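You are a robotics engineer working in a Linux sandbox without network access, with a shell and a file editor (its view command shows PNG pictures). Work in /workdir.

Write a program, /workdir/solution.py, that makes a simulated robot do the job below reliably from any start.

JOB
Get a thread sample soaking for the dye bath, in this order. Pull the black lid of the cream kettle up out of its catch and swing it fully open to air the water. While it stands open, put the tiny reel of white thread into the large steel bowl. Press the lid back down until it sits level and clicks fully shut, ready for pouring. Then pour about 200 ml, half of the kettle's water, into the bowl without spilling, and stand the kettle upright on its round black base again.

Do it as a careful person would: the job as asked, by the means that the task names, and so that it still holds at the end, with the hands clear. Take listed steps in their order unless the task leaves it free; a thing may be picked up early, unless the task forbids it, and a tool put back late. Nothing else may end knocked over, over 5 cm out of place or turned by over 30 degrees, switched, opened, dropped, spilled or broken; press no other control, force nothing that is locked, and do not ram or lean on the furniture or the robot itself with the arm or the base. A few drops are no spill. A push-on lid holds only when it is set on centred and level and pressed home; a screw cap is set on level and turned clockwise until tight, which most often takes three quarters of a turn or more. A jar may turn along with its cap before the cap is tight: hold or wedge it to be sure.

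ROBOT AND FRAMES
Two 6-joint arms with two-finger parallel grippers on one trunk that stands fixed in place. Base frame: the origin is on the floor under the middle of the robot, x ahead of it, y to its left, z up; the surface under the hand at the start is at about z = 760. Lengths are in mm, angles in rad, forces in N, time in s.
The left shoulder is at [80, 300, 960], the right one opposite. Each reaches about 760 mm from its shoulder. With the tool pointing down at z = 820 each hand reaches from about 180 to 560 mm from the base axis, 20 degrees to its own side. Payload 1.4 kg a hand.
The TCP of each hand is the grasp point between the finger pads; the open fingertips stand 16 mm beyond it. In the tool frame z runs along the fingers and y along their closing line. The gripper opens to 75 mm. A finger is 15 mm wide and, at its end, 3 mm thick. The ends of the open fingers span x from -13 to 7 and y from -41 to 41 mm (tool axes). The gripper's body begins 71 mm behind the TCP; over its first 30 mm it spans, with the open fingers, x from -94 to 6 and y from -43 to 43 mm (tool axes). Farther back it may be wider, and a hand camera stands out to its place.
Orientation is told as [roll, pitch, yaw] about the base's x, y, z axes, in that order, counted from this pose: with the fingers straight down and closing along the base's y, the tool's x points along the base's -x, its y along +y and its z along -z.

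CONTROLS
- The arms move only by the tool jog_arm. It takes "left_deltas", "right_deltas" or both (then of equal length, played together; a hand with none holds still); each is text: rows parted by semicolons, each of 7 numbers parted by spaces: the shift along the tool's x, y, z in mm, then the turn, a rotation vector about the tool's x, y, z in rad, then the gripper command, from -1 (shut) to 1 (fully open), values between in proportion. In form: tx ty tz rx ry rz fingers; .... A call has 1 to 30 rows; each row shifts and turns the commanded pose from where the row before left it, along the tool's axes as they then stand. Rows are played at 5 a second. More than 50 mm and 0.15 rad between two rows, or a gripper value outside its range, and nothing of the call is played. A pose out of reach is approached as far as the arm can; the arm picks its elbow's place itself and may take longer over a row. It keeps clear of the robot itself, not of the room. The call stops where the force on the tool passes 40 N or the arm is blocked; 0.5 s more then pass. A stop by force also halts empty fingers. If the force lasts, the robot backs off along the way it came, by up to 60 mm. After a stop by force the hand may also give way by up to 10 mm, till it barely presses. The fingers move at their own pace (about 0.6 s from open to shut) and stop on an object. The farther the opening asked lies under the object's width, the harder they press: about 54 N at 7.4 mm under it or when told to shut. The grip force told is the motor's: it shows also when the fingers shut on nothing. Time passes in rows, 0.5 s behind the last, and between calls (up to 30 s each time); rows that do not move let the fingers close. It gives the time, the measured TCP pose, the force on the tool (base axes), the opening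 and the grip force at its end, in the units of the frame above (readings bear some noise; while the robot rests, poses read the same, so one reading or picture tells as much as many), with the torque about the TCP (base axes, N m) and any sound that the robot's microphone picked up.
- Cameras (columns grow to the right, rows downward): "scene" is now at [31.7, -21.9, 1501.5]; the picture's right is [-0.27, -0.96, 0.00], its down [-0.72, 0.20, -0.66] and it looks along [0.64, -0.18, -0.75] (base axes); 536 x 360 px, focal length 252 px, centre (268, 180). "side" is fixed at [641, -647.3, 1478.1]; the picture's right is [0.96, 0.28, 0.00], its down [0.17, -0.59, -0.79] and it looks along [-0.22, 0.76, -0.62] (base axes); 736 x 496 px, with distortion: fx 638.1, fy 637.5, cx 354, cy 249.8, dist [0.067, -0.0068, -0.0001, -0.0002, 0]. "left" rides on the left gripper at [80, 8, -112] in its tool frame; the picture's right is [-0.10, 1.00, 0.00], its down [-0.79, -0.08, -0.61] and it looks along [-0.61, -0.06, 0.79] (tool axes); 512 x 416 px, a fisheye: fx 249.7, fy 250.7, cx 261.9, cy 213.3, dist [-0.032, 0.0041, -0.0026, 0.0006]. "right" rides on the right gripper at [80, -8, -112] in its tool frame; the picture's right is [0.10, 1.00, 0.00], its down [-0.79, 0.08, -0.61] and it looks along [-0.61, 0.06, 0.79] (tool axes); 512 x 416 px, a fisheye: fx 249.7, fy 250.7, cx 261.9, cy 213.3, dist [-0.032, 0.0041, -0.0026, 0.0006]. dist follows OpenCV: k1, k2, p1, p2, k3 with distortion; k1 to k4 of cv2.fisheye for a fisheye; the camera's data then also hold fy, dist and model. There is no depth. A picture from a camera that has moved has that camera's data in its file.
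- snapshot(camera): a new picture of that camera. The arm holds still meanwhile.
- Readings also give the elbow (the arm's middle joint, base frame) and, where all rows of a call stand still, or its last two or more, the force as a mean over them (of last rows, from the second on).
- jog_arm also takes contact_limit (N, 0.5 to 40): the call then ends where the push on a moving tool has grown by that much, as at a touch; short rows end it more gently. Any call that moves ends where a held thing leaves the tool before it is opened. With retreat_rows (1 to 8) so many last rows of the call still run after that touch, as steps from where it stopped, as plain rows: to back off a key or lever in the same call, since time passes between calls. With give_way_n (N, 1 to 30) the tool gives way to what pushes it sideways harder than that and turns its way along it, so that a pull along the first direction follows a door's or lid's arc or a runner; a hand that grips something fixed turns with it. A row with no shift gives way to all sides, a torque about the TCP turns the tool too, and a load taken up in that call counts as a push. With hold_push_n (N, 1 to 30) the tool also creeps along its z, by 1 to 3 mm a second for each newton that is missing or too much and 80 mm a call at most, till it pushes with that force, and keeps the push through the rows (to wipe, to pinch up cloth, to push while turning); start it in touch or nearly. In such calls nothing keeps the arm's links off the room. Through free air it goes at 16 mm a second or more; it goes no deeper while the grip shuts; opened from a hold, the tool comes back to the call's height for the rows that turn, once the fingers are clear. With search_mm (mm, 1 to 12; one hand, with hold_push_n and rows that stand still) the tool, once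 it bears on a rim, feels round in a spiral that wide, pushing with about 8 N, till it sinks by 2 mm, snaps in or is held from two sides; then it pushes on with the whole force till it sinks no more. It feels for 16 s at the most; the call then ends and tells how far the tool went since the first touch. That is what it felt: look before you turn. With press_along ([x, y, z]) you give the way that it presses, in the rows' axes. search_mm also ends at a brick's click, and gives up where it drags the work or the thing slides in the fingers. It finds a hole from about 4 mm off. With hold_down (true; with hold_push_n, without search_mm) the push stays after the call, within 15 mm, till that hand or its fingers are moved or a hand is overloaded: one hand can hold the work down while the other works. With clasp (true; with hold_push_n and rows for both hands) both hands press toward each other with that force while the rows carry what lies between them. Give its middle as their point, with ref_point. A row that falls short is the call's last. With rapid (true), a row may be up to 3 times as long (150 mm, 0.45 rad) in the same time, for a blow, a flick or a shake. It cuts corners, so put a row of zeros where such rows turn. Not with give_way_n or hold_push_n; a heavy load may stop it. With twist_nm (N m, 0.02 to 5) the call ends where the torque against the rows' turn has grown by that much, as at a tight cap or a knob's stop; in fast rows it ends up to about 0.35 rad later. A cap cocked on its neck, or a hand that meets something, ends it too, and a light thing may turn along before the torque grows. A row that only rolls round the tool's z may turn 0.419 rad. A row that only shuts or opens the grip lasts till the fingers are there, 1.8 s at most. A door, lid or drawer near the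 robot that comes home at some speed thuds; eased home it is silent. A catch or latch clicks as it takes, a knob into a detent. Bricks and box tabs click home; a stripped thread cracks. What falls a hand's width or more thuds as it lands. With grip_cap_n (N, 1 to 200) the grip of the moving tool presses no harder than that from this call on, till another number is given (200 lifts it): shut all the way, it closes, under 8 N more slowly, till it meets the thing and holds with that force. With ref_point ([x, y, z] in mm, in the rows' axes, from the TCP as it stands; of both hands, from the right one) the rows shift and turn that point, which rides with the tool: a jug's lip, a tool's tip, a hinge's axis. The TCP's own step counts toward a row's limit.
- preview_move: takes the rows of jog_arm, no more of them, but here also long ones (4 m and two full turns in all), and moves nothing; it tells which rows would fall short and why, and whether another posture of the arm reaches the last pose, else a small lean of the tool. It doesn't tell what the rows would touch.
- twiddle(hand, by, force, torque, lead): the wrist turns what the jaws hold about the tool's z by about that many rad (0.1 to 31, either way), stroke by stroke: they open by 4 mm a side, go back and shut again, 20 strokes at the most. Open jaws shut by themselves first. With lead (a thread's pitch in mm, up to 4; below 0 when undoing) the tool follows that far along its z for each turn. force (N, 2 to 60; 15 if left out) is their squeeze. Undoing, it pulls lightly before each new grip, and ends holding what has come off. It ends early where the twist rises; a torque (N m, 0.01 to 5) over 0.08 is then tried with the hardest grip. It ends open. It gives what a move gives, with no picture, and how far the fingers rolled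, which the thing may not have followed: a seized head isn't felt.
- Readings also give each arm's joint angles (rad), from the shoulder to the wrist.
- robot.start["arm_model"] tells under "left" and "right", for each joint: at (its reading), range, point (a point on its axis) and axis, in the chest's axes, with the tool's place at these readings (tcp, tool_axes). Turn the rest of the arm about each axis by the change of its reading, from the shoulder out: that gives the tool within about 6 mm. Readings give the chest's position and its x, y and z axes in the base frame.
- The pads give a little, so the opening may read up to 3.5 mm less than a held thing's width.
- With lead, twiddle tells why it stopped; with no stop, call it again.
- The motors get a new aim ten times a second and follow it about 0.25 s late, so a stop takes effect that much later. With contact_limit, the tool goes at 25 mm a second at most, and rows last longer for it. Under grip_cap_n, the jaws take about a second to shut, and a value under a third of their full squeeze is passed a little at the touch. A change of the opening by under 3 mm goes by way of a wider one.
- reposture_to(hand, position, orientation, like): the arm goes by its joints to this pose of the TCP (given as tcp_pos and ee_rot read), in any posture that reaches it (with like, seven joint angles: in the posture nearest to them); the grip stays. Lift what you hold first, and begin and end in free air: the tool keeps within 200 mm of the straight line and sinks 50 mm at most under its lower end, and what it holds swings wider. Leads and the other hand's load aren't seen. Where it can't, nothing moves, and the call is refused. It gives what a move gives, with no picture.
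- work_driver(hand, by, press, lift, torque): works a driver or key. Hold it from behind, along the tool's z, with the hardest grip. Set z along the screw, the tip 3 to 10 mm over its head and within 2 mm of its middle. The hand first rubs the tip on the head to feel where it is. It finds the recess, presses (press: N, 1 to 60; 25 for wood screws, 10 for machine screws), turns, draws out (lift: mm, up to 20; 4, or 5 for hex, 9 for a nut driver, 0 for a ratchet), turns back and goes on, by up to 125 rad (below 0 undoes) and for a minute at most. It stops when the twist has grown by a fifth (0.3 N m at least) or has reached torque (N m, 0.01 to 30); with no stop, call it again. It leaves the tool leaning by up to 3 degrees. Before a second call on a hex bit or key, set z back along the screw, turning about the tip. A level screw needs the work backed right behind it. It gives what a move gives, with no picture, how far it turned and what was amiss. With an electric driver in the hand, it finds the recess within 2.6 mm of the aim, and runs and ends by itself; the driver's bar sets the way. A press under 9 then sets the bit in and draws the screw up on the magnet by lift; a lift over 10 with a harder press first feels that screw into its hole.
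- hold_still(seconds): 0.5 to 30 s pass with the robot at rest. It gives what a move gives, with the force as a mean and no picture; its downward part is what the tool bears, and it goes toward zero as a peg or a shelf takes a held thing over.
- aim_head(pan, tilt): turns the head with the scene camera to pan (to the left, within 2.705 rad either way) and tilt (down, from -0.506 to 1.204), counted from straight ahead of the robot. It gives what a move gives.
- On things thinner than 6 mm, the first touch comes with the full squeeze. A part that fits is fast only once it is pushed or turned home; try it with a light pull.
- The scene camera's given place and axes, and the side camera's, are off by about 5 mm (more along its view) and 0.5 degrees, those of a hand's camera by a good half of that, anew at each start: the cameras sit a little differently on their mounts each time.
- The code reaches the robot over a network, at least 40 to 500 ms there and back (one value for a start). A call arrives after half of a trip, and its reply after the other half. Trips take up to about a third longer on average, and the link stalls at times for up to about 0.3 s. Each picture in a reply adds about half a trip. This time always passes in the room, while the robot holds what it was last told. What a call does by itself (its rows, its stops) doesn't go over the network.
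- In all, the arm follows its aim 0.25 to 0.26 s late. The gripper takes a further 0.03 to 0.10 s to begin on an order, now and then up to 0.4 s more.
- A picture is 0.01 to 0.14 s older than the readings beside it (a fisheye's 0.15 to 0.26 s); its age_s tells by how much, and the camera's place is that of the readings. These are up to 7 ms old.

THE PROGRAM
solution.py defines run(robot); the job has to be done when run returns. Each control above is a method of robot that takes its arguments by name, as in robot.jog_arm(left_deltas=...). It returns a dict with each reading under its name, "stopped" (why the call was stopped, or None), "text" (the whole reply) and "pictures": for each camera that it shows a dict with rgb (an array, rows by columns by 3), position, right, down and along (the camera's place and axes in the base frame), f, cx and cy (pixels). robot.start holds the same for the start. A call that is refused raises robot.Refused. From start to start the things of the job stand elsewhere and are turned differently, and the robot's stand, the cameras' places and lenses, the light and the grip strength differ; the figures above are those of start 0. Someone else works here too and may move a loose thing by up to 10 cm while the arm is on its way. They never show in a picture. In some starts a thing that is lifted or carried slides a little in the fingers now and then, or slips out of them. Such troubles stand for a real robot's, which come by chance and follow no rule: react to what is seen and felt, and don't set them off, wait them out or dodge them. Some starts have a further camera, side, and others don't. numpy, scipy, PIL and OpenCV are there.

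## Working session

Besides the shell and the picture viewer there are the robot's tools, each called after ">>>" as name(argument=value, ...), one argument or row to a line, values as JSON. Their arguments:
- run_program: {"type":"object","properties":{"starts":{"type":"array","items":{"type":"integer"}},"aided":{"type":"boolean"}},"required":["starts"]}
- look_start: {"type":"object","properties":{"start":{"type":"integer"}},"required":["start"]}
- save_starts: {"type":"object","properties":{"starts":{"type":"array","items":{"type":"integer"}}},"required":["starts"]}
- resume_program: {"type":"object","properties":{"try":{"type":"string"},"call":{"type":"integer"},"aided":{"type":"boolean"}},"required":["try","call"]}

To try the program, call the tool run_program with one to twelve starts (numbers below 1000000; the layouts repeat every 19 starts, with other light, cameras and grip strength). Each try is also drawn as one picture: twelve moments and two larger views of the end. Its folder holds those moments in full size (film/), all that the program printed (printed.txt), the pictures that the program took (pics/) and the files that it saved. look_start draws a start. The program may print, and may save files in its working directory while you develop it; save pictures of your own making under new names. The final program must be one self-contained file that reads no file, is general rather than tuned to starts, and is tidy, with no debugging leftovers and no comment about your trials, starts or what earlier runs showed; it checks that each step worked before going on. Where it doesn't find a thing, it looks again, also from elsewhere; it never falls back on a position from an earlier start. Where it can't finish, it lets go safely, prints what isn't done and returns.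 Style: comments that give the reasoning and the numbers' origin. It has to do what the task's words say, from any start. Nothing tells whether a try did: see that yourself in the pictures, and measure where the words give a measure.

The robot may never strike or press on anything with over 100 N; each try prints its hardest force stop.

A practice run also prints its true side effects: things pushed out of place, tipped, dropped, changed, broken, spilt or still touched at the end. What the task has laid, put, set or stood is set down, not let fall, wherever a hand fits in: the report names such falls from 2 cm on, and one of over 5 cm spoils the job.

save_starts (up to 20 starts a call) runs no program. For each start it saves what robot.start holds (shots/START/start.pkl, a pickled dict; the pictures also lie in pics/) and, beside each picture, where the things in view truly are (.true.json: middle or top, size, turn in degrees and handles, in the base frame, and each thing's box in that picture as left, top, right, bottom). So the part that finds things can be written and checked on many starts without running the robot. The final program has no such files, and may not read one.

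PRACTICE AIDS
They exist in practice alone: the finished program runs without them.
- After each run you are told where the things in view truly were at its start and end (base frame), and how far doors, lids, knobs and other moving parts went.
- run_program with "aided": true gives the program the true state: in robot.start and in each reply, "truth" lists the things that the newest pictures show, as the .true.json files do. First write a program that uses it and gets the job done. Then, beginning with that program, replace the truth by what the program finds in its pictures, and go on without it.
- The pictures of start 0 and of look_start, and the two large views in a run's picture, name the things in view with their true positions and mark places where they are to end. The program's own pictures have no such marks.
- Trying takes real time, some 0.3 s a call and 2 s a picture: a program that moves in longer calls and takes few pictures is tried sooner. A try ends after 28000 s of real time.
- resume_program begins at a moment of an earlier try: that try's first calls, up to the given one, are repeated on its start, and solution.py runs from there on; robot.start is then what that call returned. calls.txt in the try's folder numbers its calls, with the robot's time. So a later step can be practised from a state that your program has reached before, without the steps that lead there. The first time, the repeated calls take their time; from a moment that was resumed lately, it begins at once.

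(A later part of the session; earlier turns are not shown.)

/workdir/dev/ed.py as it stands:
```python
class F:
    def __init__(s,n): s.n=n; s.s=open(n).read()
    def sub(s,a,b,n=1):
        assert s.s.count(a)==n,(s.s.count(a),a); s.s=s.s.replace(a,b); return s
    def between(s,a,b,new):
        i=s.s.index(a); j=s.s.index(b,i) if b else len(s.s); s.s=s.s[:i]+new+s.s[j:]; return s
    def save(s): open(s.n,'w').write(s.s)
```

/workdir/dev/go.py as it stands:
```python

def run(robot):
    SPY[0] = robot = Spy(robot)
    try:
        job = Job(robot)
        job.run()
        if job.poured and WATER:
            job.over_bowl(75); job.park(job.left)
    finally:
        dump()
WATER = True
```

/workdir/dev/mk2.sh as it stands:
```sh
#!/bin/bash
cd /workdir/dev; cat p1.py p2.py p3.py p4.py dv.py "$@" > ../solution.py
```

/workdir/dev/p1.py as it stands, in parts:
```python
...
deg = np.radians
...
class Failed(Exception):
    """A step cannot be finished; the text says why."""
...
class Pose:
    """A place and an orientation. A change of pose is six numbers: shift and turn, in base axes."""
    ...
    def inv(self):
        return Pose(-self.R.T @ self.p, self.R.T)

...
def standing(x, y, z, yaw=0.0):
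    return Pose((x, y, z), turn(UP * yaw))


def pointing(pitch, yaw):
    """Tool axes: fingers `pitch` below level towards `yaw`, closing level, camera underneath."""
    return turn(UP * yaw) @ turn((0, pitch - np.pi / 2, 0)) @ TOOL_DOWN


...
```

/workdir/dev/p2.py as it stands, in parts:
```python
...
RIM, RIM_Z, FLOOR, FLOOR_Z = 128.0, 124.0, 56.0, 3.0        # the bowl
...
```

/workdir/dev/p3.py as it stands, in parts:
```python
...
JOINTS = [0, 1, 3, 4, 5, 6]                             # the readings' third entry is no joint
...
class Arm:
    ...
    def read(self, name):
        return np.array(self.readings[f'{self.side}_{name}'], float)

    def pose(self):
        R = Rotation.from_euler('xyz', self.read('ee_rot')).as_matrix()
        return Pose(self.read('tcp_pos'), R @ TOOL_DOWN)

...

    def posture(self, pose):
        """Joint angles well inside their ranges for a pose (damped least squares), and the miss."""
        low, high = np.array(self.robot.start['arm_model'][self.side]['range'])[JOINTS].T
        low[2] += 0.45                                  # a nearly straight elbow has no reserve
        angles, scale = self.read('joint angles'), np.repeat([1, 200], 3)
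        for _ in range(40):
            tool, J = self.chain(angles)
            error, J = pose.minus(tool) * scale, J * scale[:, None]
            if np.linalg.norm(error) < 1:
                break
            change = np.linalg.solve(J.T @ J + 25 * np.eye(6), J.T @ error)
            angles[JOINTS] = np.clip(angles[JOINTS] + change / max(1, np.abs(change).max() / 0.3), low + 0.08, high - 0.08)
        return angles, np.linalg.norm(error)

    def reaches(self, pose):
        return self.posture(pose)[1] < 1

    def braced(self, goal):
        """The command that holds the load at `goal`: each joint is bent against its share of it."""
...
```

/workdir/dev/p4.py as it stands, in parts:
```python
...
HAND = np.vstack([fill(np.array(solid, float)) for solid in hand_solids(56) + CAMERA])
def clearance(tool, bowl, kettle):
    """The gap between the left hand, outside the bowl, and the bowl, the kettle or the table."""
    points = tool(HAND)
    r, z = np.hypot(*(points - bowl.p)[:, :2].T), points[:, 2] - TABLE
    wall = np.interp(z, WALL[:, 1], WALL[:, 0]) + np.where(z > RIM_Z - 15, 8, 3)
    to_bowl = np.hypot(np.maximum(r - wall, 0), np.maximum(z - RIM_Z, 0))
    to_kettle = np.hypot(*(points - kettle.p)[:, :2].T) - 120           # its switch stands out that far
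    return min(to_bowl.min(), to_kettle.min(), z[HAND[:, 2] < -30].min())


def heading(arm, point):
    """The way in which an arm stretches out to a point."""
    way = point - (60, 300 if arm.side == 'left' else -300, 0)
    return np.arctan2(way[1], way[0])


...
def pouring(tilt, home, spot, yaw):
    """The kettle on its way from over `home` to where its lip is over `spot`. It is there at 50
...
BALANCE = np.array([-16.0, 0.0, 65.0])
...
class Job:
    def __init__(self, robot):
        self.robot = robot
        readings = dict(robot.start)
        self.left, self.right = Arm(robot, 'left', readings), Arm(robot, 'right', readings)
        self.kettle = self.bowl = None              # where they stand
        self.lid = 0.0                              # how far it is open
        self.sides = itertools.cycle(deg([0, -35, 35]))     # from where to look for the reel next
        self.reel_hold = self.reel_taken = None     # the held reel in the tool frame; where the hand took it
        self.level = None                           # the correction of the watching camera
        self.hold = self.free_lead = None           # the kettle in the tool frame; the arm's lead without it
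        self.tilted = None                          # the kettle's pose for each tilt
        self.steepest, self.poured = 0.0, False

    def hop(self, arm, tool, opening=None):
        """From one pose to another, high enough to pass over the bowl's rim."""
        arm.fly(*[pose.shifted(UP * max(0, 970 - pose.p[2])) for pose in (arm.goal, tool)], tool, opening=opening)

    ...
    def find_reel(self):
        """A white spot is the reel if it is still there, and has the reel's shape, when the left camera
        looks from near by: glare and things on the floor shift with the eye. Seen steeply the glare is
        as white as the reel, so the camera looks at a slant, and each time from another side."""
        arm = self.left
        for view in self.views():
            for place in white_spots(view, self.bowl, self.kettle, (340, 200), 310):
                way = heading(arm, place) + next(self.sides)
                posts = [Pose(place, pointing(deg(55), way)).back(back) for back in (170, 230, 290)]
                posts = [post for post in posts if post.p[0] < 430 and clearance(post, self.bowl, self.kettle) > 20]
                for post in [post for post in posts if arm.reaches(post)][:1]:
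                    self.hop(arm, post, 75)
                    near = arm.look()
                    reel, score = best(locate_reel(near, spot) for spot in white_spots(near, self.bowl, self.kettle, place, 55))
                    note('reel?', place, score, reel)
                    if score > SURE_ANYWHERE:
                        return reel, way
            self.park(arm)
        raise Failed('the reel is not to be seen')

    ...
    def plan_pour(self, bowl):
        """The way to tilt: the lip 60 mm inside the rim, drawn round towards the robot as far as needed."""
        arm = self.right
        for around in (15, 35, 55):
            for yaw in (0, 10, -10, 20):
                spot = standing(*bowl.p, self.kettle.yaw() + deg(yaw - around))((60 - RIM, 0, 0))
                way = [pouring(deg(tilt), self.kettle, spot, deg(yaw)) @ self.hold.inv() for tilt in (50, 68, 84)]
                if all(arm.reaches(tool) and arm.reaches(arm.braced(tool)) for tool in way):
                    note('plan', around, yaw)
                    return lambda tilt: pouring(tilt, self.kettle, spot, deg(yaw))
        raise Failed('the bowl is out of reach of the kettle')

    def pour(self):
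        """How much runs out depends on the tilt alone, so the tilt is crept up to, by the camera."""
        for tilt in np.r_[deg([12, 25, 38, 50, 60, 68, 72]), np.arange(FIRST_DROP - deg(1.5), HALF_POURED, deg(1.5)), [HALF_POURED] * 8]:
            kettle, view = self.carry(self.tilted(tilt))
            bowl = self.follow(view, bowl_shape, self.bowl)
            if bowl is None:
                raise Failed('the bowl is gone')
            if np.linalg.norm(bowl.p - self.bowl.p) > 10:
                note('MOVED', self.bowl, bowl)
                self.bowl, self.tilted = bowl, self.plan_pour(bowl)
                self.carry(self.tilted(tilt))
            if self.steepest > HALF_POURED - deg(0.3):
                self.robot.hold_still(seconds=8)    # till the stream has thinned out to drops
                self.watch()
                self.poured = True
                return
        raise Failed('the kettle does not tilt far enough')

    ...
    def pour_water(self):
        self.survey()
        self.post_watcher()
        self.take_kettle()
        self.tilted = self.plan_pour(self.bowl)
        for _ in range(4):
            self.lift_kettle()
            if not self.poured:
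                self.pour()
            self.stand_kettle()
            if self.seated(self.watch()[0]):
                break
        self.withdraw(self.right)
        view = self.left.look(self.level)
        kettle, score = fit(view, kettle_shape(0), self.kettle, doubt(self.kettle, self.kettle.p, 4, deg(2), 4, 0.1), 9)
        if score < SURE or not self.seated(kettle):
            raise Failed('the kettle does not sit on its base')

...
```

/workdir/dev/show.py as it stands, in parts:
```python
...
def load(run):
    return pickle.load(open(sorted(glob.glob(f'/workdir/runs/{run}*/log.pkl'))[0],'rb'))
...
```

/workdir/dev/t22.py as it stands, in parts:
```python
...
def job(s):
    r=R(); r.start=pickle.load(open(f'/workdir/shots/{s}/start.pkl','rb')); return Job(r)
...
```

```bash
cd /workdir/dev; cat > t31.py <<'EOF'
exec(open('t22.py').read().split("if __name__")[0])
import glob
for s in (1,):
    J=job(s); arm=J.right
    L=pickle.load(open('/workdir/runs/025_start20/log.pkl','rb'))
    e=[e for e in L if e['n']==136][0]; arm.readings.update(e['read'])
    f=e['fits'][0]; k=Pose(*f['pose']); J.hold=arm.pose().inv()@k
    print('hold',J.hold.inv().p,'q',arm.read('joint angles'))
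    J.kettle=standing(607.6,-83.5,776,deg(86.2)); bowl=standing(662.5,190.1,760)
    arm.balance=J.hold(BALANCE); arm.weight=11.5
    lo,hi=np.array(arm.robot.start['arm_model']['right']['range'])[JOINTS].T
    for around in (15,35,55,70):
        for yaw in (0,10,-10,20,-20):
            spot = standing(*bowl.p, J.kettle.yaw() + deg(yaw - around))((60 - RIM, 0, 0))
            o=[]
            for t in (50,68,84):
                tool=pouring(deg(t),J.kettle,spot,deg(yaw))@J.hold.inv()
                for T in (tool,arm.braced(tool)):
                    q,m=arm.posture(T); mm=np.minimum(q[JOINTS]-lo,hi-q[JOINTS]); o.append(f'{mm.min():.2f}j{mm.argmin()} e{q[3]:.2f}'+(f'!{m:.0f}' if m>1 else ''))
            print(around,yaw,spot[:2],o,q)
for s,place in ((15,np.array([336,355,790.])),(17,np.array([354,286,790.]))):
    J=job(s); arm=J.left
    for side in (0,-35,35):
      for back in (170,230):
        way=heading(arm,place)+deg(side); P=Pose(place,pointing(deg(55),way)).back(back); print(s,side,back,P.p,arm.posture(P))
EOF
python3 t31.py; python3 - <<'EOF'
import pickle,glob,numpy as np
np.set_printoptions(precision=2,suppress=True,linewidth=200)
Q=[]
for p in sorted(glob.glob('/workdir/runs/02[1-5]*/log.pkl')):
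    for e in pickle.load(open(p,'rb')):
        if e['camera']=='left': Q.append(np.r_[e['read']['left_joint angles'],e['read']['left_tcp_pos']])
Q=np.array(Q); print(Q[np.argsort(-Q[:,3])[:12]])
EOF
```

```text
hold [-142.51   -6.07  100.64] q [ 0.7   1.04  0.    0.6   0.    2.45 -1.44]
15 0 [640.59 125.73] ['0.66j4 e1.09', '0.63j4 e1.04', '0.53j4 e0.74', '0.50j4 e0.68', '0.43j4 e0.56!93', '0.34j5 e0.56!143'] [ 0.75  1.22  0.    0.56  0.1   2.73 -1.72]
15 10 [652.1 122.9] ['0.91j4 e0.96', '0.86j2 e0.90', '0.65j2 e0.68', '0.59j2 e0.63', '0.51j5 e0.56!146', '0.41j5 e0.56!170'] [ 0.7   1.06  0.    0.56 -0.08  2.47 -1.65]
15 -10 [629.74 130.51] ['0.42j4 e1.07', '0.36j4 e1.02', '0.29j4 e0.56!8', '0.23j4 e0.56!26', '0.21j4 e0.56!172', '0.13j4 e0.56!189'] [ 0.8   1.27  0.    0.56 -0.01  2.98 -1.89]
15 20 [663.92 122.11] ['0.59j2 e0.62', '0.54j2 e0.57', '0.53j2 e0.56!55', '0.53j2 e0.56!40', '0.49j5 e0.56!158', '0.40j5 e0.56!90'] [ 0.64  1.15  0.    0.56 -0.04  2.24 -1.66]
15 -20 [619.89 137.11] ['0.21j4 e0.63', '0.09j4 e0.59', '0.10j4 e0.56!227', '0.08j4 e0.56!34', '0.08j3 e0.56!334', '0.08j5 e0.56!225'] [ 0.85  1.45  0.    0.56 -0.6   3.02 -1.98]
35 0 [619.89 137.11] ['0.63j4 e1.17', '0.59j4 e1.11', '0.49j4 e0.84', '0.45j4 e0.79', '0.39j4 e0.56!132', '0.35j4 e0.56!97'] [ 0.79  1.16  0.    0.56  0.08  2.75 -1.64]
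35 10 [629.74 130.51] ['0.88j4 e1.10', '0.86j4 e1.04', '0.73j4 e0.87', '0.71j4 e0.81', '0.51j5 e0.56!57', '0.41j5 e0.56!42'] [ 0.73  1.12  0.    0.56 -0.02  2.51 -1.65]
35 -10 [611.34 145.31] ['0.38j4 e1.09', '0.31j4 e1.03', '0.25j4 e0.56!4', '0.19j4 e0.56!19', '0.17j4 e0.56!168', '0.09j5 e0.56!180'] [ 0.84  1.28  0.    0.56 -0.1   3.02 -1.97]
35 20 [640.59 125.73] ['0.86j2 e0.89', '0.80j2 e0.83', '0.72j2 e0.76', '0.66j2 e0.69', '0.49j5 e0.56!42', '0.41j5 e0.56!15'] [ 0.67  1.1   0.    0.56 -0.08  2.26 -1.65]
35 -20 [604.34 154.87] ['0.18j4 e0.56!64', '0.08j4 e0.77!11', '0.08j3 e0.56!240', '0.08j4 e0.56!55', '0.08j3 e0.56!354', '0.08j4 e0.56!235'] [ 0.88  1.47  0.    0.56 -0.66  3.03 -1.98]
55 0 [604.34 154.87] ['0.58j4 e1.17', '0.54j4 e1.12', '0.45j4 e0.82', '0.41j4 e0.77', '0.35j4 e0.56!79', '0.29j4 e0.56!121'] [ 0.83  1.2   0.    0.56  0.09  2.81 -1.72]
55 10 [611.34 145.31] ['0.84j4 e1.16', '0.82j4 e1.10', '0.69j4 e0.92', '0.67j4 e0.86', '0.51j5 e0.56!37', '0.42j5 e0.56!65'] [ 0.77  1.06  0.    0.56 -0.07  2.55 -1.64]
55 -10 [599.1  165.51] ['0.34j4 e1.01', '0.26j4 e0.97', '0.22j4 e0.56!60', '0.12j4 e0.56!65', '0.14j4 e0.56!191', '0.08j4 e0.56!185'] [ 0.87  1.33  0.    0.56 -0.26  3.03 -1.98]
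55 20 [619.89 137.11] ['0.99j2 e1.02', '0.92j2 e0.96', '0.81j5 e0.89', '0.78j5 e0.83', '0.50j5 e0.64', '0.42j5 e0.58'] [ 0.71  0.94  0.    0.58 -0.24  2.29 -1.64]
55 -20 [595.8  176.89] ['0.08j3 e0.56!149', '0.08j4 e0.82!9', '0.08j3 e0.56!266', '0.08j4 e0.56!89', '0.08j3 e0.56!398', '0.08j4 e0.56!257'] [ 0.91  1.51  0.    0.56 -0.63  3.03 -1.98]
70 0 [597.2  171.13] ['0.55j4 e1.12', '0.51j4 e1.07', '0.42j4 e0.73', '0.38j4 e0.68', '0.33j4 e0.56!110', '0.26j4 e0.56!161'] [ 0.85  1.22  0.    0.56  0.09  2.85 -1.75]
70 10 [601.49 160.08] ['0.80j4 e1.15', '0.78j4 e1.09', '0.66j4 e0.90', '0.63j4 e0.84', '0.51j5 e0.56!57', '0.41j5 e0.56!45'] [ 0.8   1.12  0.    0.56  0.    2.58 -1.65]
70 -10 [594.9  182.76] ['0.31j4 e0.89', '0.23j4 e0.85', '0.20j4 e0.56!114', '0.08j4 e0.56!85', '0.11j4 e0.56!222', '0.08j4 e0.56!209'] [ 0.9   1.4   0.    0.56 -0.42  3.03 -1.98]
70 20 [607.63 149.94] ['1.02j2 e1.06', '0.96j2 e0.99', '0.82j5 e0.91', '0.78j5 e0.85', '0.50j5 e0.65', '0.42j5 e0.59'] [ 0.74  0.93  0.    0.59 -0.24  2.33 -1.64]
70 -20 [594.65 194.61] ['0.08j3 e0.56!182', '0.08j4 e0.56!33', '0.08j3 e0.56!295', '0.08j4 e0.56!158', '0.08j3 e0.56!430', '0.08j4 e0.56!280'] [ 0.93  1.54  0.    0.56 -0.56  3.03 -1.98]
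15 0 170 [240.37 335.94 929.26] (array([-0.2 , -0.8 ,  0.  ,  2.58,  0.75,  1.57, -0.  ]), np.float64(0.010042469696508214))
15 0 230 [206.62 329.22 978.4 ] (array([-0.2 , -0.92,  0.  ,  2.41,  1.05,  1.57, -0.  ]), np.float64(0.17075652088861645))
15 -35 170 [246.74 394.24 929.26] (array([-0.73, -0.44,  0.  ,  2.4 ,  0.9 ,  1.02, -1.06]), np.float64(0.011380924390795714))
15 -35 230 [215.23 408.09 978.4 ] (array([-0.92, -0.46,  0.  ,  2.21,  1.23,  0.98, -1.28]), np.float64(0.7202309795192404))
15 35 170 [268.6  284.54 929.26] (array([ 0.33, -0.44,  0.  ,  2.4 ,  0.9 ,  2.12,  1.06]), np.float64(0.22842178079274691))
15 35 230 [244.81 259.67 978.4 ] (array([ 0.52, -0.46,  0.  ,  2.21,  1.23,  2.16,  1.28]), np.float64(0.02802248088940448))
17 0 170 [256.6  290.64 929.26] (array([ 0.05, -0.74,  0.  ,  2.57,  0.7 ,  1.57, -0.  ]), np.float64(0.5830069145332454))
17 0 230 [222.23 292.27 978.4 ] (array([ 0.05, -0.87,  0.  ,  2.4 ,  1.  ,  1.57, -0.  ]), np.float64(0.03034760701737404))
17 -35 170 [276.88 345.66 929.26] (array([-0.45, -0.4 ,  0.  ,  2.38,  0.86,  1.03, -1.02]), np.float64(0.1806140933016491))
17 -35 230 [249.66 366.72 978.4 ] (array([-0.63, -0.43,  0.  ,  2.19,  1.19,  0.99, -1.23]), np.float64(0.016066810309237668))
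17 35 170 [271.56 233.93 929.26] (array([ 0.55, -0.4 ,  0.  ,  2.38,  0.86,  2.11,  1.02]), np.float64(0.2665205073869748))
17 35 230 [242.46 215.56 978.4 ] (array([ 0.72, -0.43,  0.  ,  2.19,  1.18,  2.15,  1.22]), np.float64(0.03275443668961503))
[[ -0.41  -0.75   0.     2.86   0.01   0.71  -0.48 315.6  287.2  942.5 ]
 [ -0.41  -0.75   0.     2.86   0.01   0.71  -0.48 315.6  287.1  942.5 ]
 [ -0.41  -0.75   0.     2.86   0.01   0.71  -0.48 315.6  287.   942.4 ]
 [ -0.41  -0.75   0.     2.86   0.01   0.71  -0.48 315.7  287.1  942.7 ]
 [ -0.41  -0.75   0.     2.86   0.01   0.71  -0.48 315.6  286.9  942.5 ]
 [ -0.41  -0.75   0.     2.86   0.01   0.71  -0.48 315.7  287.2  942.9 ]
 [ -0.41  -0.75   0.     2.86   0.01   0.71  -0.48 315.7  287.1  942.7 ]
 [ -0.41  -0.75   0.     2.86   0.01   0.71  -0.48 315.6  287.1  942.5 ]
 [ -0.41  -0.75   0.     2.86   0.01   0.71  -0.48 315.7  286.7  942.6 ]
 [ -0.41  -0.75   0.     2.86   0.01   0.71  -0.48 315.6  287.1  942.5 ]
 [ -0.41  -0.75   0.     2.86   0.01   0.71  -0.48 315.6  286.6  942.6 ]
 [ -0.41  -0.75   0.     2.86   0.01   0.71  -0.48 315.6  287.1  942.5 ]]
```

```bash
cd /workdir/dev; cat > t32.py <<'EOF'
exec(open('t22.py').read().split("if __name__")[0])
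import glob
J=job(15); print(J.robot.start['arm_model']['left']['point'][:2])
def gap(P):
    pts=P(HAND); r=np.hypot(*(pts-(60,300,0))[:,:2].T); i=r.argmin(); return r[i],pts[i]
print(gap(Pose((241.8,339.8,972),pointing(deg(55),heading(J.left,np.array([336,355,790.]))))))
print(gap(Pose((255.8,289.2,964),pointing(deg(55),heading(J.left,np.array([354,286,790.]))))))
G=[]
for p in sorted(glob.glob('/workdir/runs/02[1-5]*/log.pkl')):
    for e in pickle.load(open(p,'rb')):
        if e['camera']=='left':
            J.left.readings.update(e['read']); r,pt=gap(J.left.pose()); G.append((round(r),p.split('/')[3],e['n'],pt.round().tolist(),[f['name'] for f in e['fits']][:1]))
seen=set()
for g in sorted(G):
    k=(g[1],tuple(g[4]))
    if k in seen: continue
    seen.add(k); print(g)
    if len(seen)>14: break
EOF
python3 t32.py
```

```text
[[60.0, 300.0, -40.9], [80.0, 299.9, 0.0]]
(np.float64(31.973048081140067), array([  91.45,  305.76, 1014.25]))
(np.float64(41.99583527619929), array([ 101.98,  298.78, 1006.25]))
(62, '021_start5', 79, [117.0, 274.0, 1097.0], ['kettle_shape'])
(67, '025_start24', 83, [119.0, 269.0, 1098.0], ['kettle_shape'])
(73, '025_start24', 28, [132.0, 314.0, 976.0], ['reel_shape'])
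(86, '025_start35', 31, [146.0, 289.0, 974.0], ['reel_shape'])
(97, '022_start3', 82, [153.0, 272.0, 973.0], ['reel_shape'])
(99, '021_start16', 126, [147.0, 348.0, 1016.0], ['kettle_shape'])
(99, '021_start17', 76, [128.0, 229.0, 1097.0], ['kettle_shape'])
(100, '021_start17', 29, [159.0, 294.0, 1094.0], ['reel_shape'])
(100, '022_start9', 30, [160.0, 289.0, 973.0], ['reel_shape'])
(100, '024_start12', 68, [160.0, 288.0, 974.0], ['reel_shape'])
(101, '023_start3', 34, [157.0, 272.0, 975.0], ['reel_shape'])
(103, '023_start9', 30, [162.0, 284.0, 972.0], ['reel_shape'])
(104, '025_start15', 155, [154.0, 255.0, 1097.0], ['kettle_shape'])
(109, '025_start36', 88, [135.0, 220.0, 1096.0], ['kettle_shape'])
(111, '024_start10', 38, [165.0, 263.0, 921.0], ['reel_shape'])
```

```bash
cd /workdir/dev; python3 - <<'EOF'
from ed import F
f=F('p3.py')
f.sub('''    def posture(self, pose):
        """Joint angles well inside their ranges for a pose (damped least squares), and the miss."""''','''    def posture(self, pose, bend=0.1):
        """Joint angles inside their ranges for a pose (damped least squares), and the miss."""''')
f.sub("        low[2] += 0.45                                  # a nearly straight elbow has no reserve\n","        low[2] += bend\n")
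f.sub('''    def reaches(self, pose):
        return self.posture(pose)[1] < 1
''','''    def reaches(self, pose, bend=0.45):
        """With this much bend left in the elbow, which is worth 2 cm of reach for corrections."""
        return self.posture(pose, bend)[1] < 1
''')
f.save()
f=F('p4.py')
f.sub('''and the bowl, the kettle or the table."""''','''and the bowl, the kettle, its shoulder or the table."""''')
f.sub('''    return min(to_bowl.min(), to_kettle.min(), z[HAND[:, 2] < -30].min())''','''    to_shoulder = np.hypot(*(points - (60, 300, 0))[:, :2].T) - 50
    return min(to_bowl.min(), to_kettle.min(), to_shoulder.min(), z[HAND[:, 2] < -30].min())''')
f.sub('''        self.sides = itertools.cycle(deg([0, -35, 35]))     # from where to look for the reel next
''','''        self.sides = deg([35, 0, -35])              # from where to look for the reel, in turn
''')
f.between("                way = heading(arm, place) + next","                    self.hop(arm, post, 75)",'''                self.sides = np.roll(self.sides, -1)
                posts = [(Pose(place, pointing(deg(55), way)).back(back), way) for back in (170, 230, 290)
                         for way in heading(arm, place) + np.r_[self.sides, deg([-65, 65])]]
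                posts = [(post, way) for post, way in posts
                         if post.p[0] < 430 and clearance(post, self.bowl, self.kettle) > 20 and arm.reaches(post)]
                for post, way in posts[:1]:
''')
f.between("        for around in (15, 35, 55):","        raise Failed('the bowl is out of reach of the kettle')",'''        for bend, around, yaw in itertools.product((0.45, 0.25), (15, 35, 55, 70), deg([0, 10, -10, 20, 30])):
            spot = standing(*bowl.p, self.kettle.yaw() + yaw - deg(around))((60 - RIM, 0, 0))
            way = (pouring(deg(tilt), self.kettle, spot, yaw) @ self.hold.inv() for tilt in (85, 68, 50))
            if all(arm.reaches(tool, bend) and arm.reaches(arm.braced(tool), bend) for tool in way):
                note('plan', bend, around, np.degrees(yaw))
                return lambda tilt: pouring(tilt, self.kettle, spot, yaw)
''')
f.sub('''        self.tilted = self.plan_pour(self.bowl)
        for _ in range(4):''','''        for _ in range(4):''')
f.sub('''so the tilt is crept up to, by the camera."""
''','''so the tilt is crept up to, by the camera."""
        self.tilted = self.plan_pour(self.bowl)
''')
f.save()
EOF
./mk2.sh go.py
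cat > t33.py <<'EOF'
exec(open('t22.py').read().split("if __name__")[0])
import time
def note(*a): print('   ',a)
J=job(1); arm=J.right
L=pickle.load(open('/workdir/runs/025_start20/log.pkl','rb'))
e=[e for e in L if e['n']==114][0]; arm.readings.update(e['read'])
f=e['fits'][0]; k=Pose(*f['pose']); J.hold=arm.pose().inv()@k
arm.balance=J.hold(BALANCE); arm.weight=12.6
for ky in (80,86,90,96):
  for b in ((662.5,190.1),(690,210),(720,230),(560,260)):
    J.kettle=standing(607.6,-83.5,776,deg(ky)); t=time.time(); print(ky,b,end='')
    try: J.plan_pour(standing(*b,760))
    except Failed as x: print(x)
    print('       %.1fs'%(time.time()-t))
EOF
python3 t33.py | paste - -
```

```text
80 (662.5, 190.1)    ('plan', 0.45, 55, np.float64(20.0))	       1.0s
80 (690, 210)the bowl is out of reach of the kettle	       2.5s
80 (720, 230)the bowl is out of reach of the kettle	       1.8s
80 (560, 260)    ('plan', 0.45, 15, np.float64(20.0))	       0.3s
86 (662.5, 190.1)    ('plan', 0.45, 55, np.float64(20.0))	       0.7s
86 (690, 210)the bowl is out of reach of the kettle	       1.7s
86 (720, 230)the bowl is out of reach of the kettle	       1.5s
86 (560, 260)    ('plan', 0.45, 15, np.float64(10.0))	       0.1s
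90 (662.5, 190.1)    ('plan', 0.45, 55, np.float64(10.0))	       0.5s
90 (690, 210)the bowl is out of reach of the kettle	       1.6s
90 (720, 230)the bowl is out of reach of the kettle	       1.5s
90 (560, 260)    ('plan', 0.45, 15, np.float64(10.0))	       0.1s
96 (662.5, 190.1)    ('plan', 0.45, 55, np.float64(10.0))	       0.5s
96 (690, 210)the bowl is out of reach of the kettle	       1.5s
96 (720, 230)the bowl is out of reach of the kettle	       1.5s
96 (560, 260)    ('plan', 0.45, 15, np.float64(0.0))	       0.1s
```

```bash
cd /workdir/dev; python3 - <<'EOF'
from ed import F
f=F('p4.py')
f.between('        """The way to tilt:',"            way = (pouring(deg(tilt)",'''        """The way to tilt: the lip 60 mm inside the rim, drawn round towards the robot as far as needed.
        For a bowl at the very end of the arm's reach 45 mm must do, with a straighter elbow."""
        arm = self.right
        choices = itertools.product(((60, 0.45), (45, 0.25)), deg([15, 35, 55, 70]), deg([0, 10, -10, 20]))
        for (inside, bend), around, yaw in choices:
            spot = standing(*bowl.p, self.kettle.yaw() + yaw - around)((inside - RIM, 0, 0))
''')
f.sub("note('plan', bend, around, np.degrees(yaw))","note('plan', bend, np.degrees(around), np.degrees(yaw))")
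f.save()
EOF
./mk2.sh go.py; python3 t33.py | paste - - | sed -n 5,12p
```

```text
86 (662.5, 190.1)    ('plan', 0.45, np.float64(55.0), np.float64(20.0))	       0.6s
86 (690, 210)the bowl is out of reach of the kettle	       1.9s
86 (720, 230)the bowl is out of reach of the kettle	       1.6s
86 (560, 260)    ('plan', 0.45, np.float64(14.999999999999998), np.float64(10.0))	       0.1s
90 (662.5, 190.1)    ('plan', 0.45, np.float64(55.0), np.float64(10.0))	       0.4s
90 (690, 210)the bowl is out of reach of the kettle	       1.4s
90 (720, 230)the bowl is out of reach of the kettle	       1.3s
90 (560, 260)    ('plan', 0.45, np.float64(14.999999999999998), np.float64(10.0))	       0.1s
```

>>> run_program(
  starts=[20,39,34,36,1003,2011,3027,4040],
  aided=true,
)

```text
start 20: the program ran to its end; ended at 315 s after 182 calls; force stops 0; side effects: none; picture: runs/026_start20/film.png
truly, at the start (base frame, mm): kettle lid middle [611.0, -93.0, 975.0], turned to -0.0 degrees (shut 0.0, open 82.0); thread spool middle [449.0, 92.0, 781.0], turned 157.0 degrees; dye bowl middle [667.0, 194.0, 822.0], turned 6.0 degrees; kettle middle [610.0, -121.0, 874.0], turned -90.0 degrees; kettle switch middle [513.0, -145.0, 798.0], turned to 0.0 degrees (shut 0.0, open 14.0); kettle plug middle [590.0, -330.0, 781.0], turned -90.0 degrees; kettle base cord middle [619.0, -218.0, 769.0]; kettle base middle [610.0, -90.0, 771.0], turned -90.0 degrees; ball winder crank middle [710.0, -570.0, 823.0], turned to 0.0 degrees (shut 0.0, open 360.0); ball winder core middle [790.0, -130.0, 807.0], turned -90.0 degrees
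truly, at the end (base frame, mm): kettle lid middle [613.0, -94.0, 975.0], turned to -0.0 degrees (shut 0.0, open 82.0); thread spool middle [704.0, 185.0, 778.0], turned -44.0 degrees; dye bowl middle [667.0, 194.0, 822.0], turned 6.0 degrees; kettle middle [612.0, -122.0, 874.0], turned -91.0 degrees; kettle plug middle [590.0, -330.0, 781.0], turned -90.0 degrees; kettle switch middle [515.0, -144.0, 798.0], turned to 0.0 degrees (shut 0.0, open 14.0); ball winder crank middle [710.0, -570.0, 823.0], turned to 0.0 degrees (shut 0.0, open 360.0); kettle base cord middle [619.0, -218.0, 769.0]
truly, parts that move: kettle lid turns from 0 (shut) to 82 (open) degrees: -0 at the start, -0 to 82 on the way, -0 at the end; kettle switch turns from 0 (shut) to 14 (open) degrees: 0 at the start, 0 to 0 on the way, 0 at the end; ball winder crank turns from 0 (shut) to 360 (open) degrees: 0 at the start, 0 to 0 on the way, 0 at the end; ball winder chuck turns from 0 (shut) to 360 (open) degrees: 0 at the start, 0 to 0 on the way, 0 at the end
done

start 39: the program ran to its end; ended at 303 s after 180 calls; force stops 0; side effects: none; picture: runs/026_start39/film.png
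truly, at the start (base frame, mm): kettle lid middle [611.0, -93.0, 975.0], turned to -0.0 degrees (shut 0.0, open 82.0); thread spool middle [449.0, 92.0, 781.0], turned 157.0 degrees; dye bowl middle [667.0, 194.0, 822.0], turned 6.0 degrees; kettle middle [610.0, -121.0, 874.0], turned -90.0 degrees; kettle switch middle [513.0, -145.0, 798.0], turned to 0.0 degrees (shut 0.0, open 14.0); kettle plug middle [590.0, -330.0, 781.0], turned -90.0 degrees; kettle base cord middle [619.0, -218.0, 769.0]; kettle base middle [610.0, -90.0, 771.0], turned -90.0 degrees; ball winder crank middle [710.0, -570.0, 823.0], turned to 0.0 degrees (shut 0.0, open 360.0); ball winder core middle [790.0, -130.0, 807.0], turned -90.0 degrees
truly, at the end (base frame, mm): kettle lid middle [611.0, -95.0, 975.0], turned to -0.0 degrees (shut 0.0, open 82.0); thread spool middle [699.0, 200.0, 778.0], turned 136.0 degrees; dye bowl middle [667.0, 194.0, 822.0], turned 6.0 degrees; kettle middle [610.0, -123.0, 874.0], turned -91.0 degrees; kettle plug middle [590.0, -330.0, 781.0], turned -90.0 degrees; kettle switch middle [513.0, -144.0, 798.0], turned to 0.0 degrees (shut 0.0, open 14.0); ball winder crank middle [710.0, -570.0, 823.0], turned to 0.0 degrees (shut 0.0, open 360.0); kettle base cord middle [619.0, -218.0, 769.0]
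truly, parts that move: kettle lid turns from 0 (shut) to 82 (open) degrees: -0 at the start, -0 to 82 on the way, -0 at the end; kettle switch turns from 0 (shut) to 14 (open) degrees: 0 at the start, 0 to 0 on the way, 0 at the end; ball winder crank turns from 0 (shut) to 360 (open) degrees: 0 at the start, 0 to 0 on the way, 0 at the end; ball winder chuck turns from 0 (shut) to 360 (open) degrees: 0 at the start, 0 to 0 on the way, 0 at the end; spool winder run key slides from 0 (shut) to 2 (open) mm: -0 at the start, -0 to -0 on the way, -0 at the end; counter zero key slides from 0 (shut) to 2 (open) mm: -0 at the start, -0 to -0 on the way, -0 at the end
done

start 34: the program ran to its end; ended at 270 s after 170 calls; force stops 0; side effects: none; picture: runs/026_start34/film.png
truly, at the start (base frame, mm): kettle lid middle [561.0, -93.0, 975.0], turned to -0.0 degrees (shut 0.0, open 82.0); thread spool middle [342.0, 359.0, 781.0], turned -43.0 degrees; dye bowl middle [561.0, 171.0, 822.0], turned -100.0 degrees; kettle middle [560.0, -121.0, 874.0], turned -90.0 degrees; kettle plug middle [540.0, -330.0, 781.0], turned -90.0 degrees; kettle switch middle [463.0, -145.0, 798.0], turned to 0.0 degrees (shut 0.0, open 14.0); kettle base cord middle [569.0, -218.0, 769.0]; kettle base middle [560.0, -90.0, 771.0], turned -90.0 degrees; ball winder crank middle [660.0, -570.0, 823.0], turned to 0.0 degrees (shut 0.0, open 360.0); ball winder core middle [740.0, -130.0, 807.0], turned -90.0 degrees; ball winder core middle [800.0, -210.0, 807.0], turned -90.0 degrees
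truly, at the end (base frame, mm): kettle lid middle [564.0, -93.0, 975.0], turned to -0.0 degrees (shut 0.0, open 82.0); thread spool middle [597.0, 168.0, 778.0], turned 126.0 degrees; dye bowl middle [561.0, 171.0, 822.0], turned -100.0 degrees; kettle middle [563.0, -121.0, 874.0], turned -90.0 degrees; kettle plug middle [540.0, -330.0, 781.0], turned -90.0 degrees; ball winder crank middle [660.0, -570.0, 823.0], turned to 0.0 degrees (shut 0.0, open 360.0); kettle switch middle [467.0, -145.0, 798.0], turned to 0.0 degrees (shut 0.0, open 14.0); kettle base cord middle [569.0, -218.0, 769.0]; taut yarn hank middle [676.0, 650.0, 813.0], turned -90.0 degrees
truly, parts that move: kettle lid turns from 0 (shut) to 82 (open) degrees: -0 at the start, -0 to 82 on the way, -0 at the end; kettle switch turns from 0 (shut) to 14 (open) degrees: 0 at the start, 0 to 0 on the way, 0 at the end; ball winder crank turns from 0 (shut) to 360 (open) degrees: 0 at the start, 0 to 0 on the way, 0 at the end; ball winder chuck turns from 0 (shut) to 360 (open) degrees: 0 at the start, 0 to 0 on the way, 0 at the end; spool winder run key slides from 0 (shut) to 2 (open) mm: -0 at the start, -0 to -0 on the way, -0 at the end
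done

start 36: the program ran to its end; ended at 337 s after 173 calls; force stops 0; side effects: none; picture: runs/026_start36/film.png
truly, at the start (base frame, mm): kettle lid middle [511.0, -143.0, 975.0], turned to -0.0 degrees (shut 0.0, open 82.0); thread spool middle [352.0, 285.0, 781.0], turned -145.0 degrees; dye bowl middle [520.0, 107.0, 822.0], turned -84.0 degrees; kettle middle [510.0, -171.0, 874.0], turned -90.0 degrees; kettle switch middle [413.0, -195.0, 798.0], turned to 0.0 degrees (shut 0.0, open 14.0); kettle plug middle [490.0, -380.0, 781.0], turned -90.0 degrees; kettle base cord middle [519.0, -268.0, 769.0]; kettle base middle [510.0, -140.0, 771.0], turned -90.0 degrees; ball winder core middle [690.0, -180.0, 807.0], turned -90.0 degrees; ball winder core middle [750.0, -260.0, 807.0], turned -90.0 degrees; taut yarn hank middle [626.0, 600.0, 813.0], turned -90.0 degrees; ball winder crank middle [610.0, -620.0, 823.0], turned to 0.0 degrees (shut 0.0, open 360.0); ball winder chuck middle [760.0, -548.0, 811.0], turned to 0.0 degrees (shut 0.0, open 360.0); empty spool middle [750.0, -40.0, 811.0], turned -90.0 degrees
truly, at the end (base frame, mm): kettle lid middle [513.0, -143.0, 975.0], turned to -0.0 degrees (shut 0.0, open 82.0); thread spool middle [537.0, 102.0, 778.0], turned 125.0 degrees; dye bowl middle [520.0, 107.0, 822.0], turned -84.0 degrees; kettle middle [513.0, -171.0, 874.0], turned -88.0 degrees; kettle plug middle [490.0, -380.0, 781.0], turned -90.0 degrees; kettle switch middle [417.0, -198.0, 798.0], turned to 0.0 degrees (shut 0.0, open 14.0); kettle base cord middle [519.0, -268.0, 769.0]; ball winder crank middle [610.0, -620.0, 823.0], turned to 0.0 degrees (shut 0.0, open 360.0); taut yarn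 hank middle [626.0, 600.0, 813.0], turned -90.0 degrees; kettle base middle [510.0, -140.0, 771.0], turned -90.0 degrees
truly, parts that move: kettle lid turns from 0 (shut) to 82 (open) degrees: -0 at the start, -0 to 82 on the way, -0 at the end; kettle switch turns from 0 (shut) to 14 (open) degrees: 0 at the start, 0 to 0 on the way, 0 at the end; ball winder crank turns from 0 (shut) to 360 (open) degrees: 0 at the start, 0 to 0 on the way, 0 at the end; ball winder chuck turns from 0 (shut) to 360 (open) degrees: 0 at the start, 0 to 0 on the way, 0 at the end; spool winder run key slides from 0 (shut) to 2 (open) mm: -0 at the start, -0 to -0 on the way, -0 at the end
done

start 1003: the program ran to its end; ended at 389 s after 221 calls; force stops 0; side effects: none; picture: runs/026_start1003/film.png
truly, at the start (base frame, mm): kettle lid middle [561.0, -93.0, 975.0], turned to -0.0 degrees (shut 0.0, open 82.0); thread spool middle [342.0, 359.0, 781.0], turned -43.0 degrees; dye bowl middle [561.0, 171.0, 822.0], turned -100.0 degrees; kettle middle [560.0, -121.0, 874.0], turned -90.0 degrees; kettle plug middle [540.0, -330.0, 781.0], turned -90.0 degrees; kettle switch middle [463.0, -145.0, 798.0], turned to 0.0 degrees (shut 0.0, open 14.0); kettle base cord middle [569.0, -218.0, 769.0]; kettle base middle [560.0, -90.0, 771.0], turned -90.0 degrees; ball winder crank middle [660.0, -570.0, 823.0], turned to 0.0 degrees (shut 0.0, open 360.0); ball winder core middle [740.0, -130.0, 807.0], turned -90.0 degrees; ball winder core middle [800.0, -210.0, 807.0], turned -90.0 degrees
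truly, at the end (base frame, mm): kettle lid middle [556.0, -91.0, 977.0], turned to -0.0 degrees (shut 0.0, open 82.0); thread spool middle [595.0, 169.0, 778.0], turned 124.0 degrees; dye bowl middle [561.0, 171.0, 822.0], turned -100.0 degrees; kettle middle [554.0, -116.0, 875.0], turned -89.0 degrees; kettle plug middle [540.0, -330.0, 781.0], turned -90.0 degrees; ball winder crank middle [660.0, -570.0, 823.0], turned to 0.0 degrees (shut 0.0, open 360.0); kettle switch middle [456.0, -140.0, 801.0], turned to 0.0 degrees (shut 0.0, open 14.0); kettle base cord middle [569.0, -218.0, 769.0]; taut yarn hank middle [676.0, 650.0, 813.0], turned -90.0 degrees
truly, parts that move: kettle lid turns from 0 (shut) to 82 (open) degrees: -0 at the start, -0 to 82 on the way, -0 at the end; kettle switch turns from 0 (shut) to 14 (open) degrees: 0 at the start, 0 to 0 on the way, 0 at the end; ball winder crank turns from 0 (shut) to 360 (open) degrees: 0 at the start, 0 to 0 on the way, 0 at the end; ball winder chuck turns from 0 (shut) to 360 (open) degrees: 0 at the start, 0 to 0 on the way, 0 at the end; spool winder run key slides from 0 (shut) to 2 (open) mm: -0 at the start, -0 to -0 on the way, -0 at the end
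pour and stand the kettle back: the kettle is not to be seen in the hand
done

start 2011: the program ran to its end; ended at 391 s after 193 calls; force stops 0; side effects: none; picture: runs/026_start2011/film.png
truly, at the start (base frame, mm): kettle lid middle [611.0, -143.0, 975.0], turned to -0.0 degrees (shut 0.0, open 82.0); thread spool middle [399.0, 265.0, 781.0], turned -158.0 degrees; dye bowl middle [640.0, 106.0, 822.0], turned 4.0 degrees; kettle middle [610.0, -171.0, 874.0], turned -90.0 degrees; kettle switch middle [513.0, -195.0, 798.0], turned to 0.0 degrees (shut 0.0, open 14.0); kettle plug middle [590.0, -380.0, 781.0], turned -90.0 degrees; kettle base cord middle [619.0, -268.0, 769.0]; kettle base middle [610.0, -140.0, 771.0], turned -90.0 degrees; ball winder core middle [790.0, -180.0, 807.0], turned -90.0 degrees
truly, at the end (base frame, mm): kettle lid middle [611.0, -143.0, 975.0], turned to -0.0 degrees (shut 0.0, open 82.0); thread spool middle [668.0, 117.0, 778.0], turned 126.0 degrees; dye bowl middle [640.0, 106.0, 822.0], turned 4.0 degrees; kettle middle [610.0, -171.0, 874.0], turned -91.0 degrees; kettle plug middle [590.0, -380.0, 781.0], turned -90.0 degrees; kettle switch middle [514.0, -194.0, 798.0], turned to 0.0 degrees (shut 0.0, open 14.0); kettle base cord middle [619.0, -268.0, 769.0]
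truly, parts that move: kettle lid turns from 0 (shut) to 82 (open) degrees: -0 at the start, -0 to 82 on the way, -0 at the end; kettle switch turns from 0 (shut) to 14 (open) degrees: 0 at the start, 0 to 0 on the way, 0 at the end; ball winder crank turns from 0 (shut) to 360 (open) degrees: 0 at the start, 0 to 0 on the way, 0 at the end; ball winder chuck turns from 0 (shut) to 360 (open) degrees: 0 at the start, 0 to 0 on the way, 0 at the end
shut the lid: the fingers shut to 0 mm, which is not the right thing
done

start 3027: the program ran to its end; ended at 279 s after 176 calls; force stops 0; side effects: none; picture: runs/026_start3027/film.png
truly, at the start (base frame, mm): kettle lid middle [561.0, -193.0, 975.0], turned to -0.0 degrees (shut 0.0, open 82.0); thread spool middle [413.0, 156.0, 781.0], turned 133.0 degrees; dye bowl middle [603.0, 82.0, 822.0], turned 83.0 degrees; kettle middle [560.0, -221.0, 874.0], turned -90.0 degrees; kettle switch middle [463.0, -245.0, 798.0], turned to 0.0 degrees (shut 0.0, open 14.0); kettle base cord middle [569.0, -318.0, 769.0]; kettle plug middle [540.0, -430.0, 781.0], turned -90.0 degrees; kettle base middle [560.0, -190.0, 771.0], turned -90.0 degrees; ball winder core middle [740.0, -230.0, 807.0], turned -90.0 degrees; taut yarn hank middle [676.0, 550.0, 813.0], turned -90.0 degrees; ball winder core middle [800.0, -310.0, 807.0], turned -90.0 degrees
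truly, at the end (base frame, mm): kettle lid middle [564.0, -193.0, 975.0], turned to -0.0 degrees (shut 0.0, open 82.0); thread spool middle [639.0, 77.0, 778.0], turned -55.0 degrees; dye bowl middle [603.0, 82.0, 822.0], turned 83.0 degrees; kettle middle [567.0, -221.0, 874.0], turned -82.0 degrees; kettle plug middle [540.0, -430.0, 781.0], turned -90.0 degrees; kettle switch middle [475.0, -258.0, 798.0], turned to 0.0 degrees (shut 0.0, open 14.0); kettle base cord middle [569.0, -318.0, 769.0]; taut yarn hank middle [676.0, 550.0, 813.0], turned -90.0 degrees; kettle base middle [560.0, -190.0, 771.0], turned -90.0 degrees; ball winder crank middle [660.0, -670.0, 823.0], turned to 0.0 degrees (shut 0.0, open 360.0)
truly, parts that move: kettle lid turns from 0 (shut) to 82 (open) degrees: -0 at the start, -0 to 82 on the way, -0 at the end; kettle switch turns from 0 (shut) to 14 (open) degrees: 0 at the start, 0 to 0 on the way, 0 at the end; ball winder crank turns from 0 (shut) to 360 (open) degrees: 0 at the start, 0 to 0 on the way, 0 at the end; ball winder chuck turns from 0 (shut) to 360 (open) degrees: 0 at the start, 0 to 0 on the way, 0 at the end
done

start 4040: the program ran to its end; ended at 318 s after 180 calls; force stops 0; side effects: none; picture: runs/026_start4040/film.png
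truly, at the start (base frame, mm): kettle lid middle [561.0, -143.0, 975.0], turned to -0.0 degrees (shut 0.0, open 82.0); thread spool middle [412.0, 253.0, 781.0], turned 74.0 degrees; dye bowl middle [590.0, 125.0, 822.0], turned 174.0 degrees; kettle middle [560.0, -171.0, 874.0], turned -90.0 degrees; kettle switch middle [463.0, -195.0, 798.0], turned to 0.0 degrees (shut 0.0, open 14.0); kettle plug middle [540.0, -380.0, 781.0], turned -90.0 degrees; kettle base cord middle [569.0, -268.0, 769.0]; kettle base middle [560.0, -140.0, 771.0], turned -90.0 degrees; ball winder core middle [740.0, -180.0, 807.0], turned -90.0 degrees; ball winder core middle [800.0, -260.0, 807.0], turned -90.0 degrees; taut yarn hank middle [676.0, 600.0, 813.0], turned -90.0 degrees; ball winder crank middle [660.0, -620.0, 823.0], turned to 0.0 degrees (shut 0.0, open 360.0)
truly, at the end (base frame, mm): kettle lid middle [560.0, -146.0, 975.0], turned to -0.0 degrees (shut 0.0, open 82.0); thread spool middle [615.0, 133.0, 778.0], turned -43.0 degrees; dye bowl middle [590.0, 125.0, 822.0], turned 174.0 degrees; kettle middle [561.0, -174.0, 874.0], turned -87.0 degrees; kettle plug middle [540.0, -380.0, 781.0], turned -90.0 degrees; kettle switch middle [465.0, -202.0, 798.0], turned to 0.0 degrees (shut 0.0, open 14.0); kettle base cord middle [569.0, -268.0, 769.0]; ball winder crank middle [660.0, -620.0, 823.0], turned to 0.0 degrees (shut 0.0, open 360.0); taut yarn hank middle [676.0, 600.0, 813.0], turned -90.0 degrees
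truly, parts that move: kettle lid turns from 0 (shut) to 82 (open) degrees: -0 at the start, -0 to 82 on the way, -0 at the end; kettle switch turns from 0 (shut) to 14 (open) degrees: 0 at the start, 0 to 0 on the way, 0 at the end; ball winder crank turns from 0 (shut) to 360 (open) degrees: 0 at the start, 0 to 0 on the way, 0 at the end; ball winder chuck turns from 0 (shut) to 360 (open) degrees: 0 at the start, 0 to 0 on the way, 0 at the end
done
```

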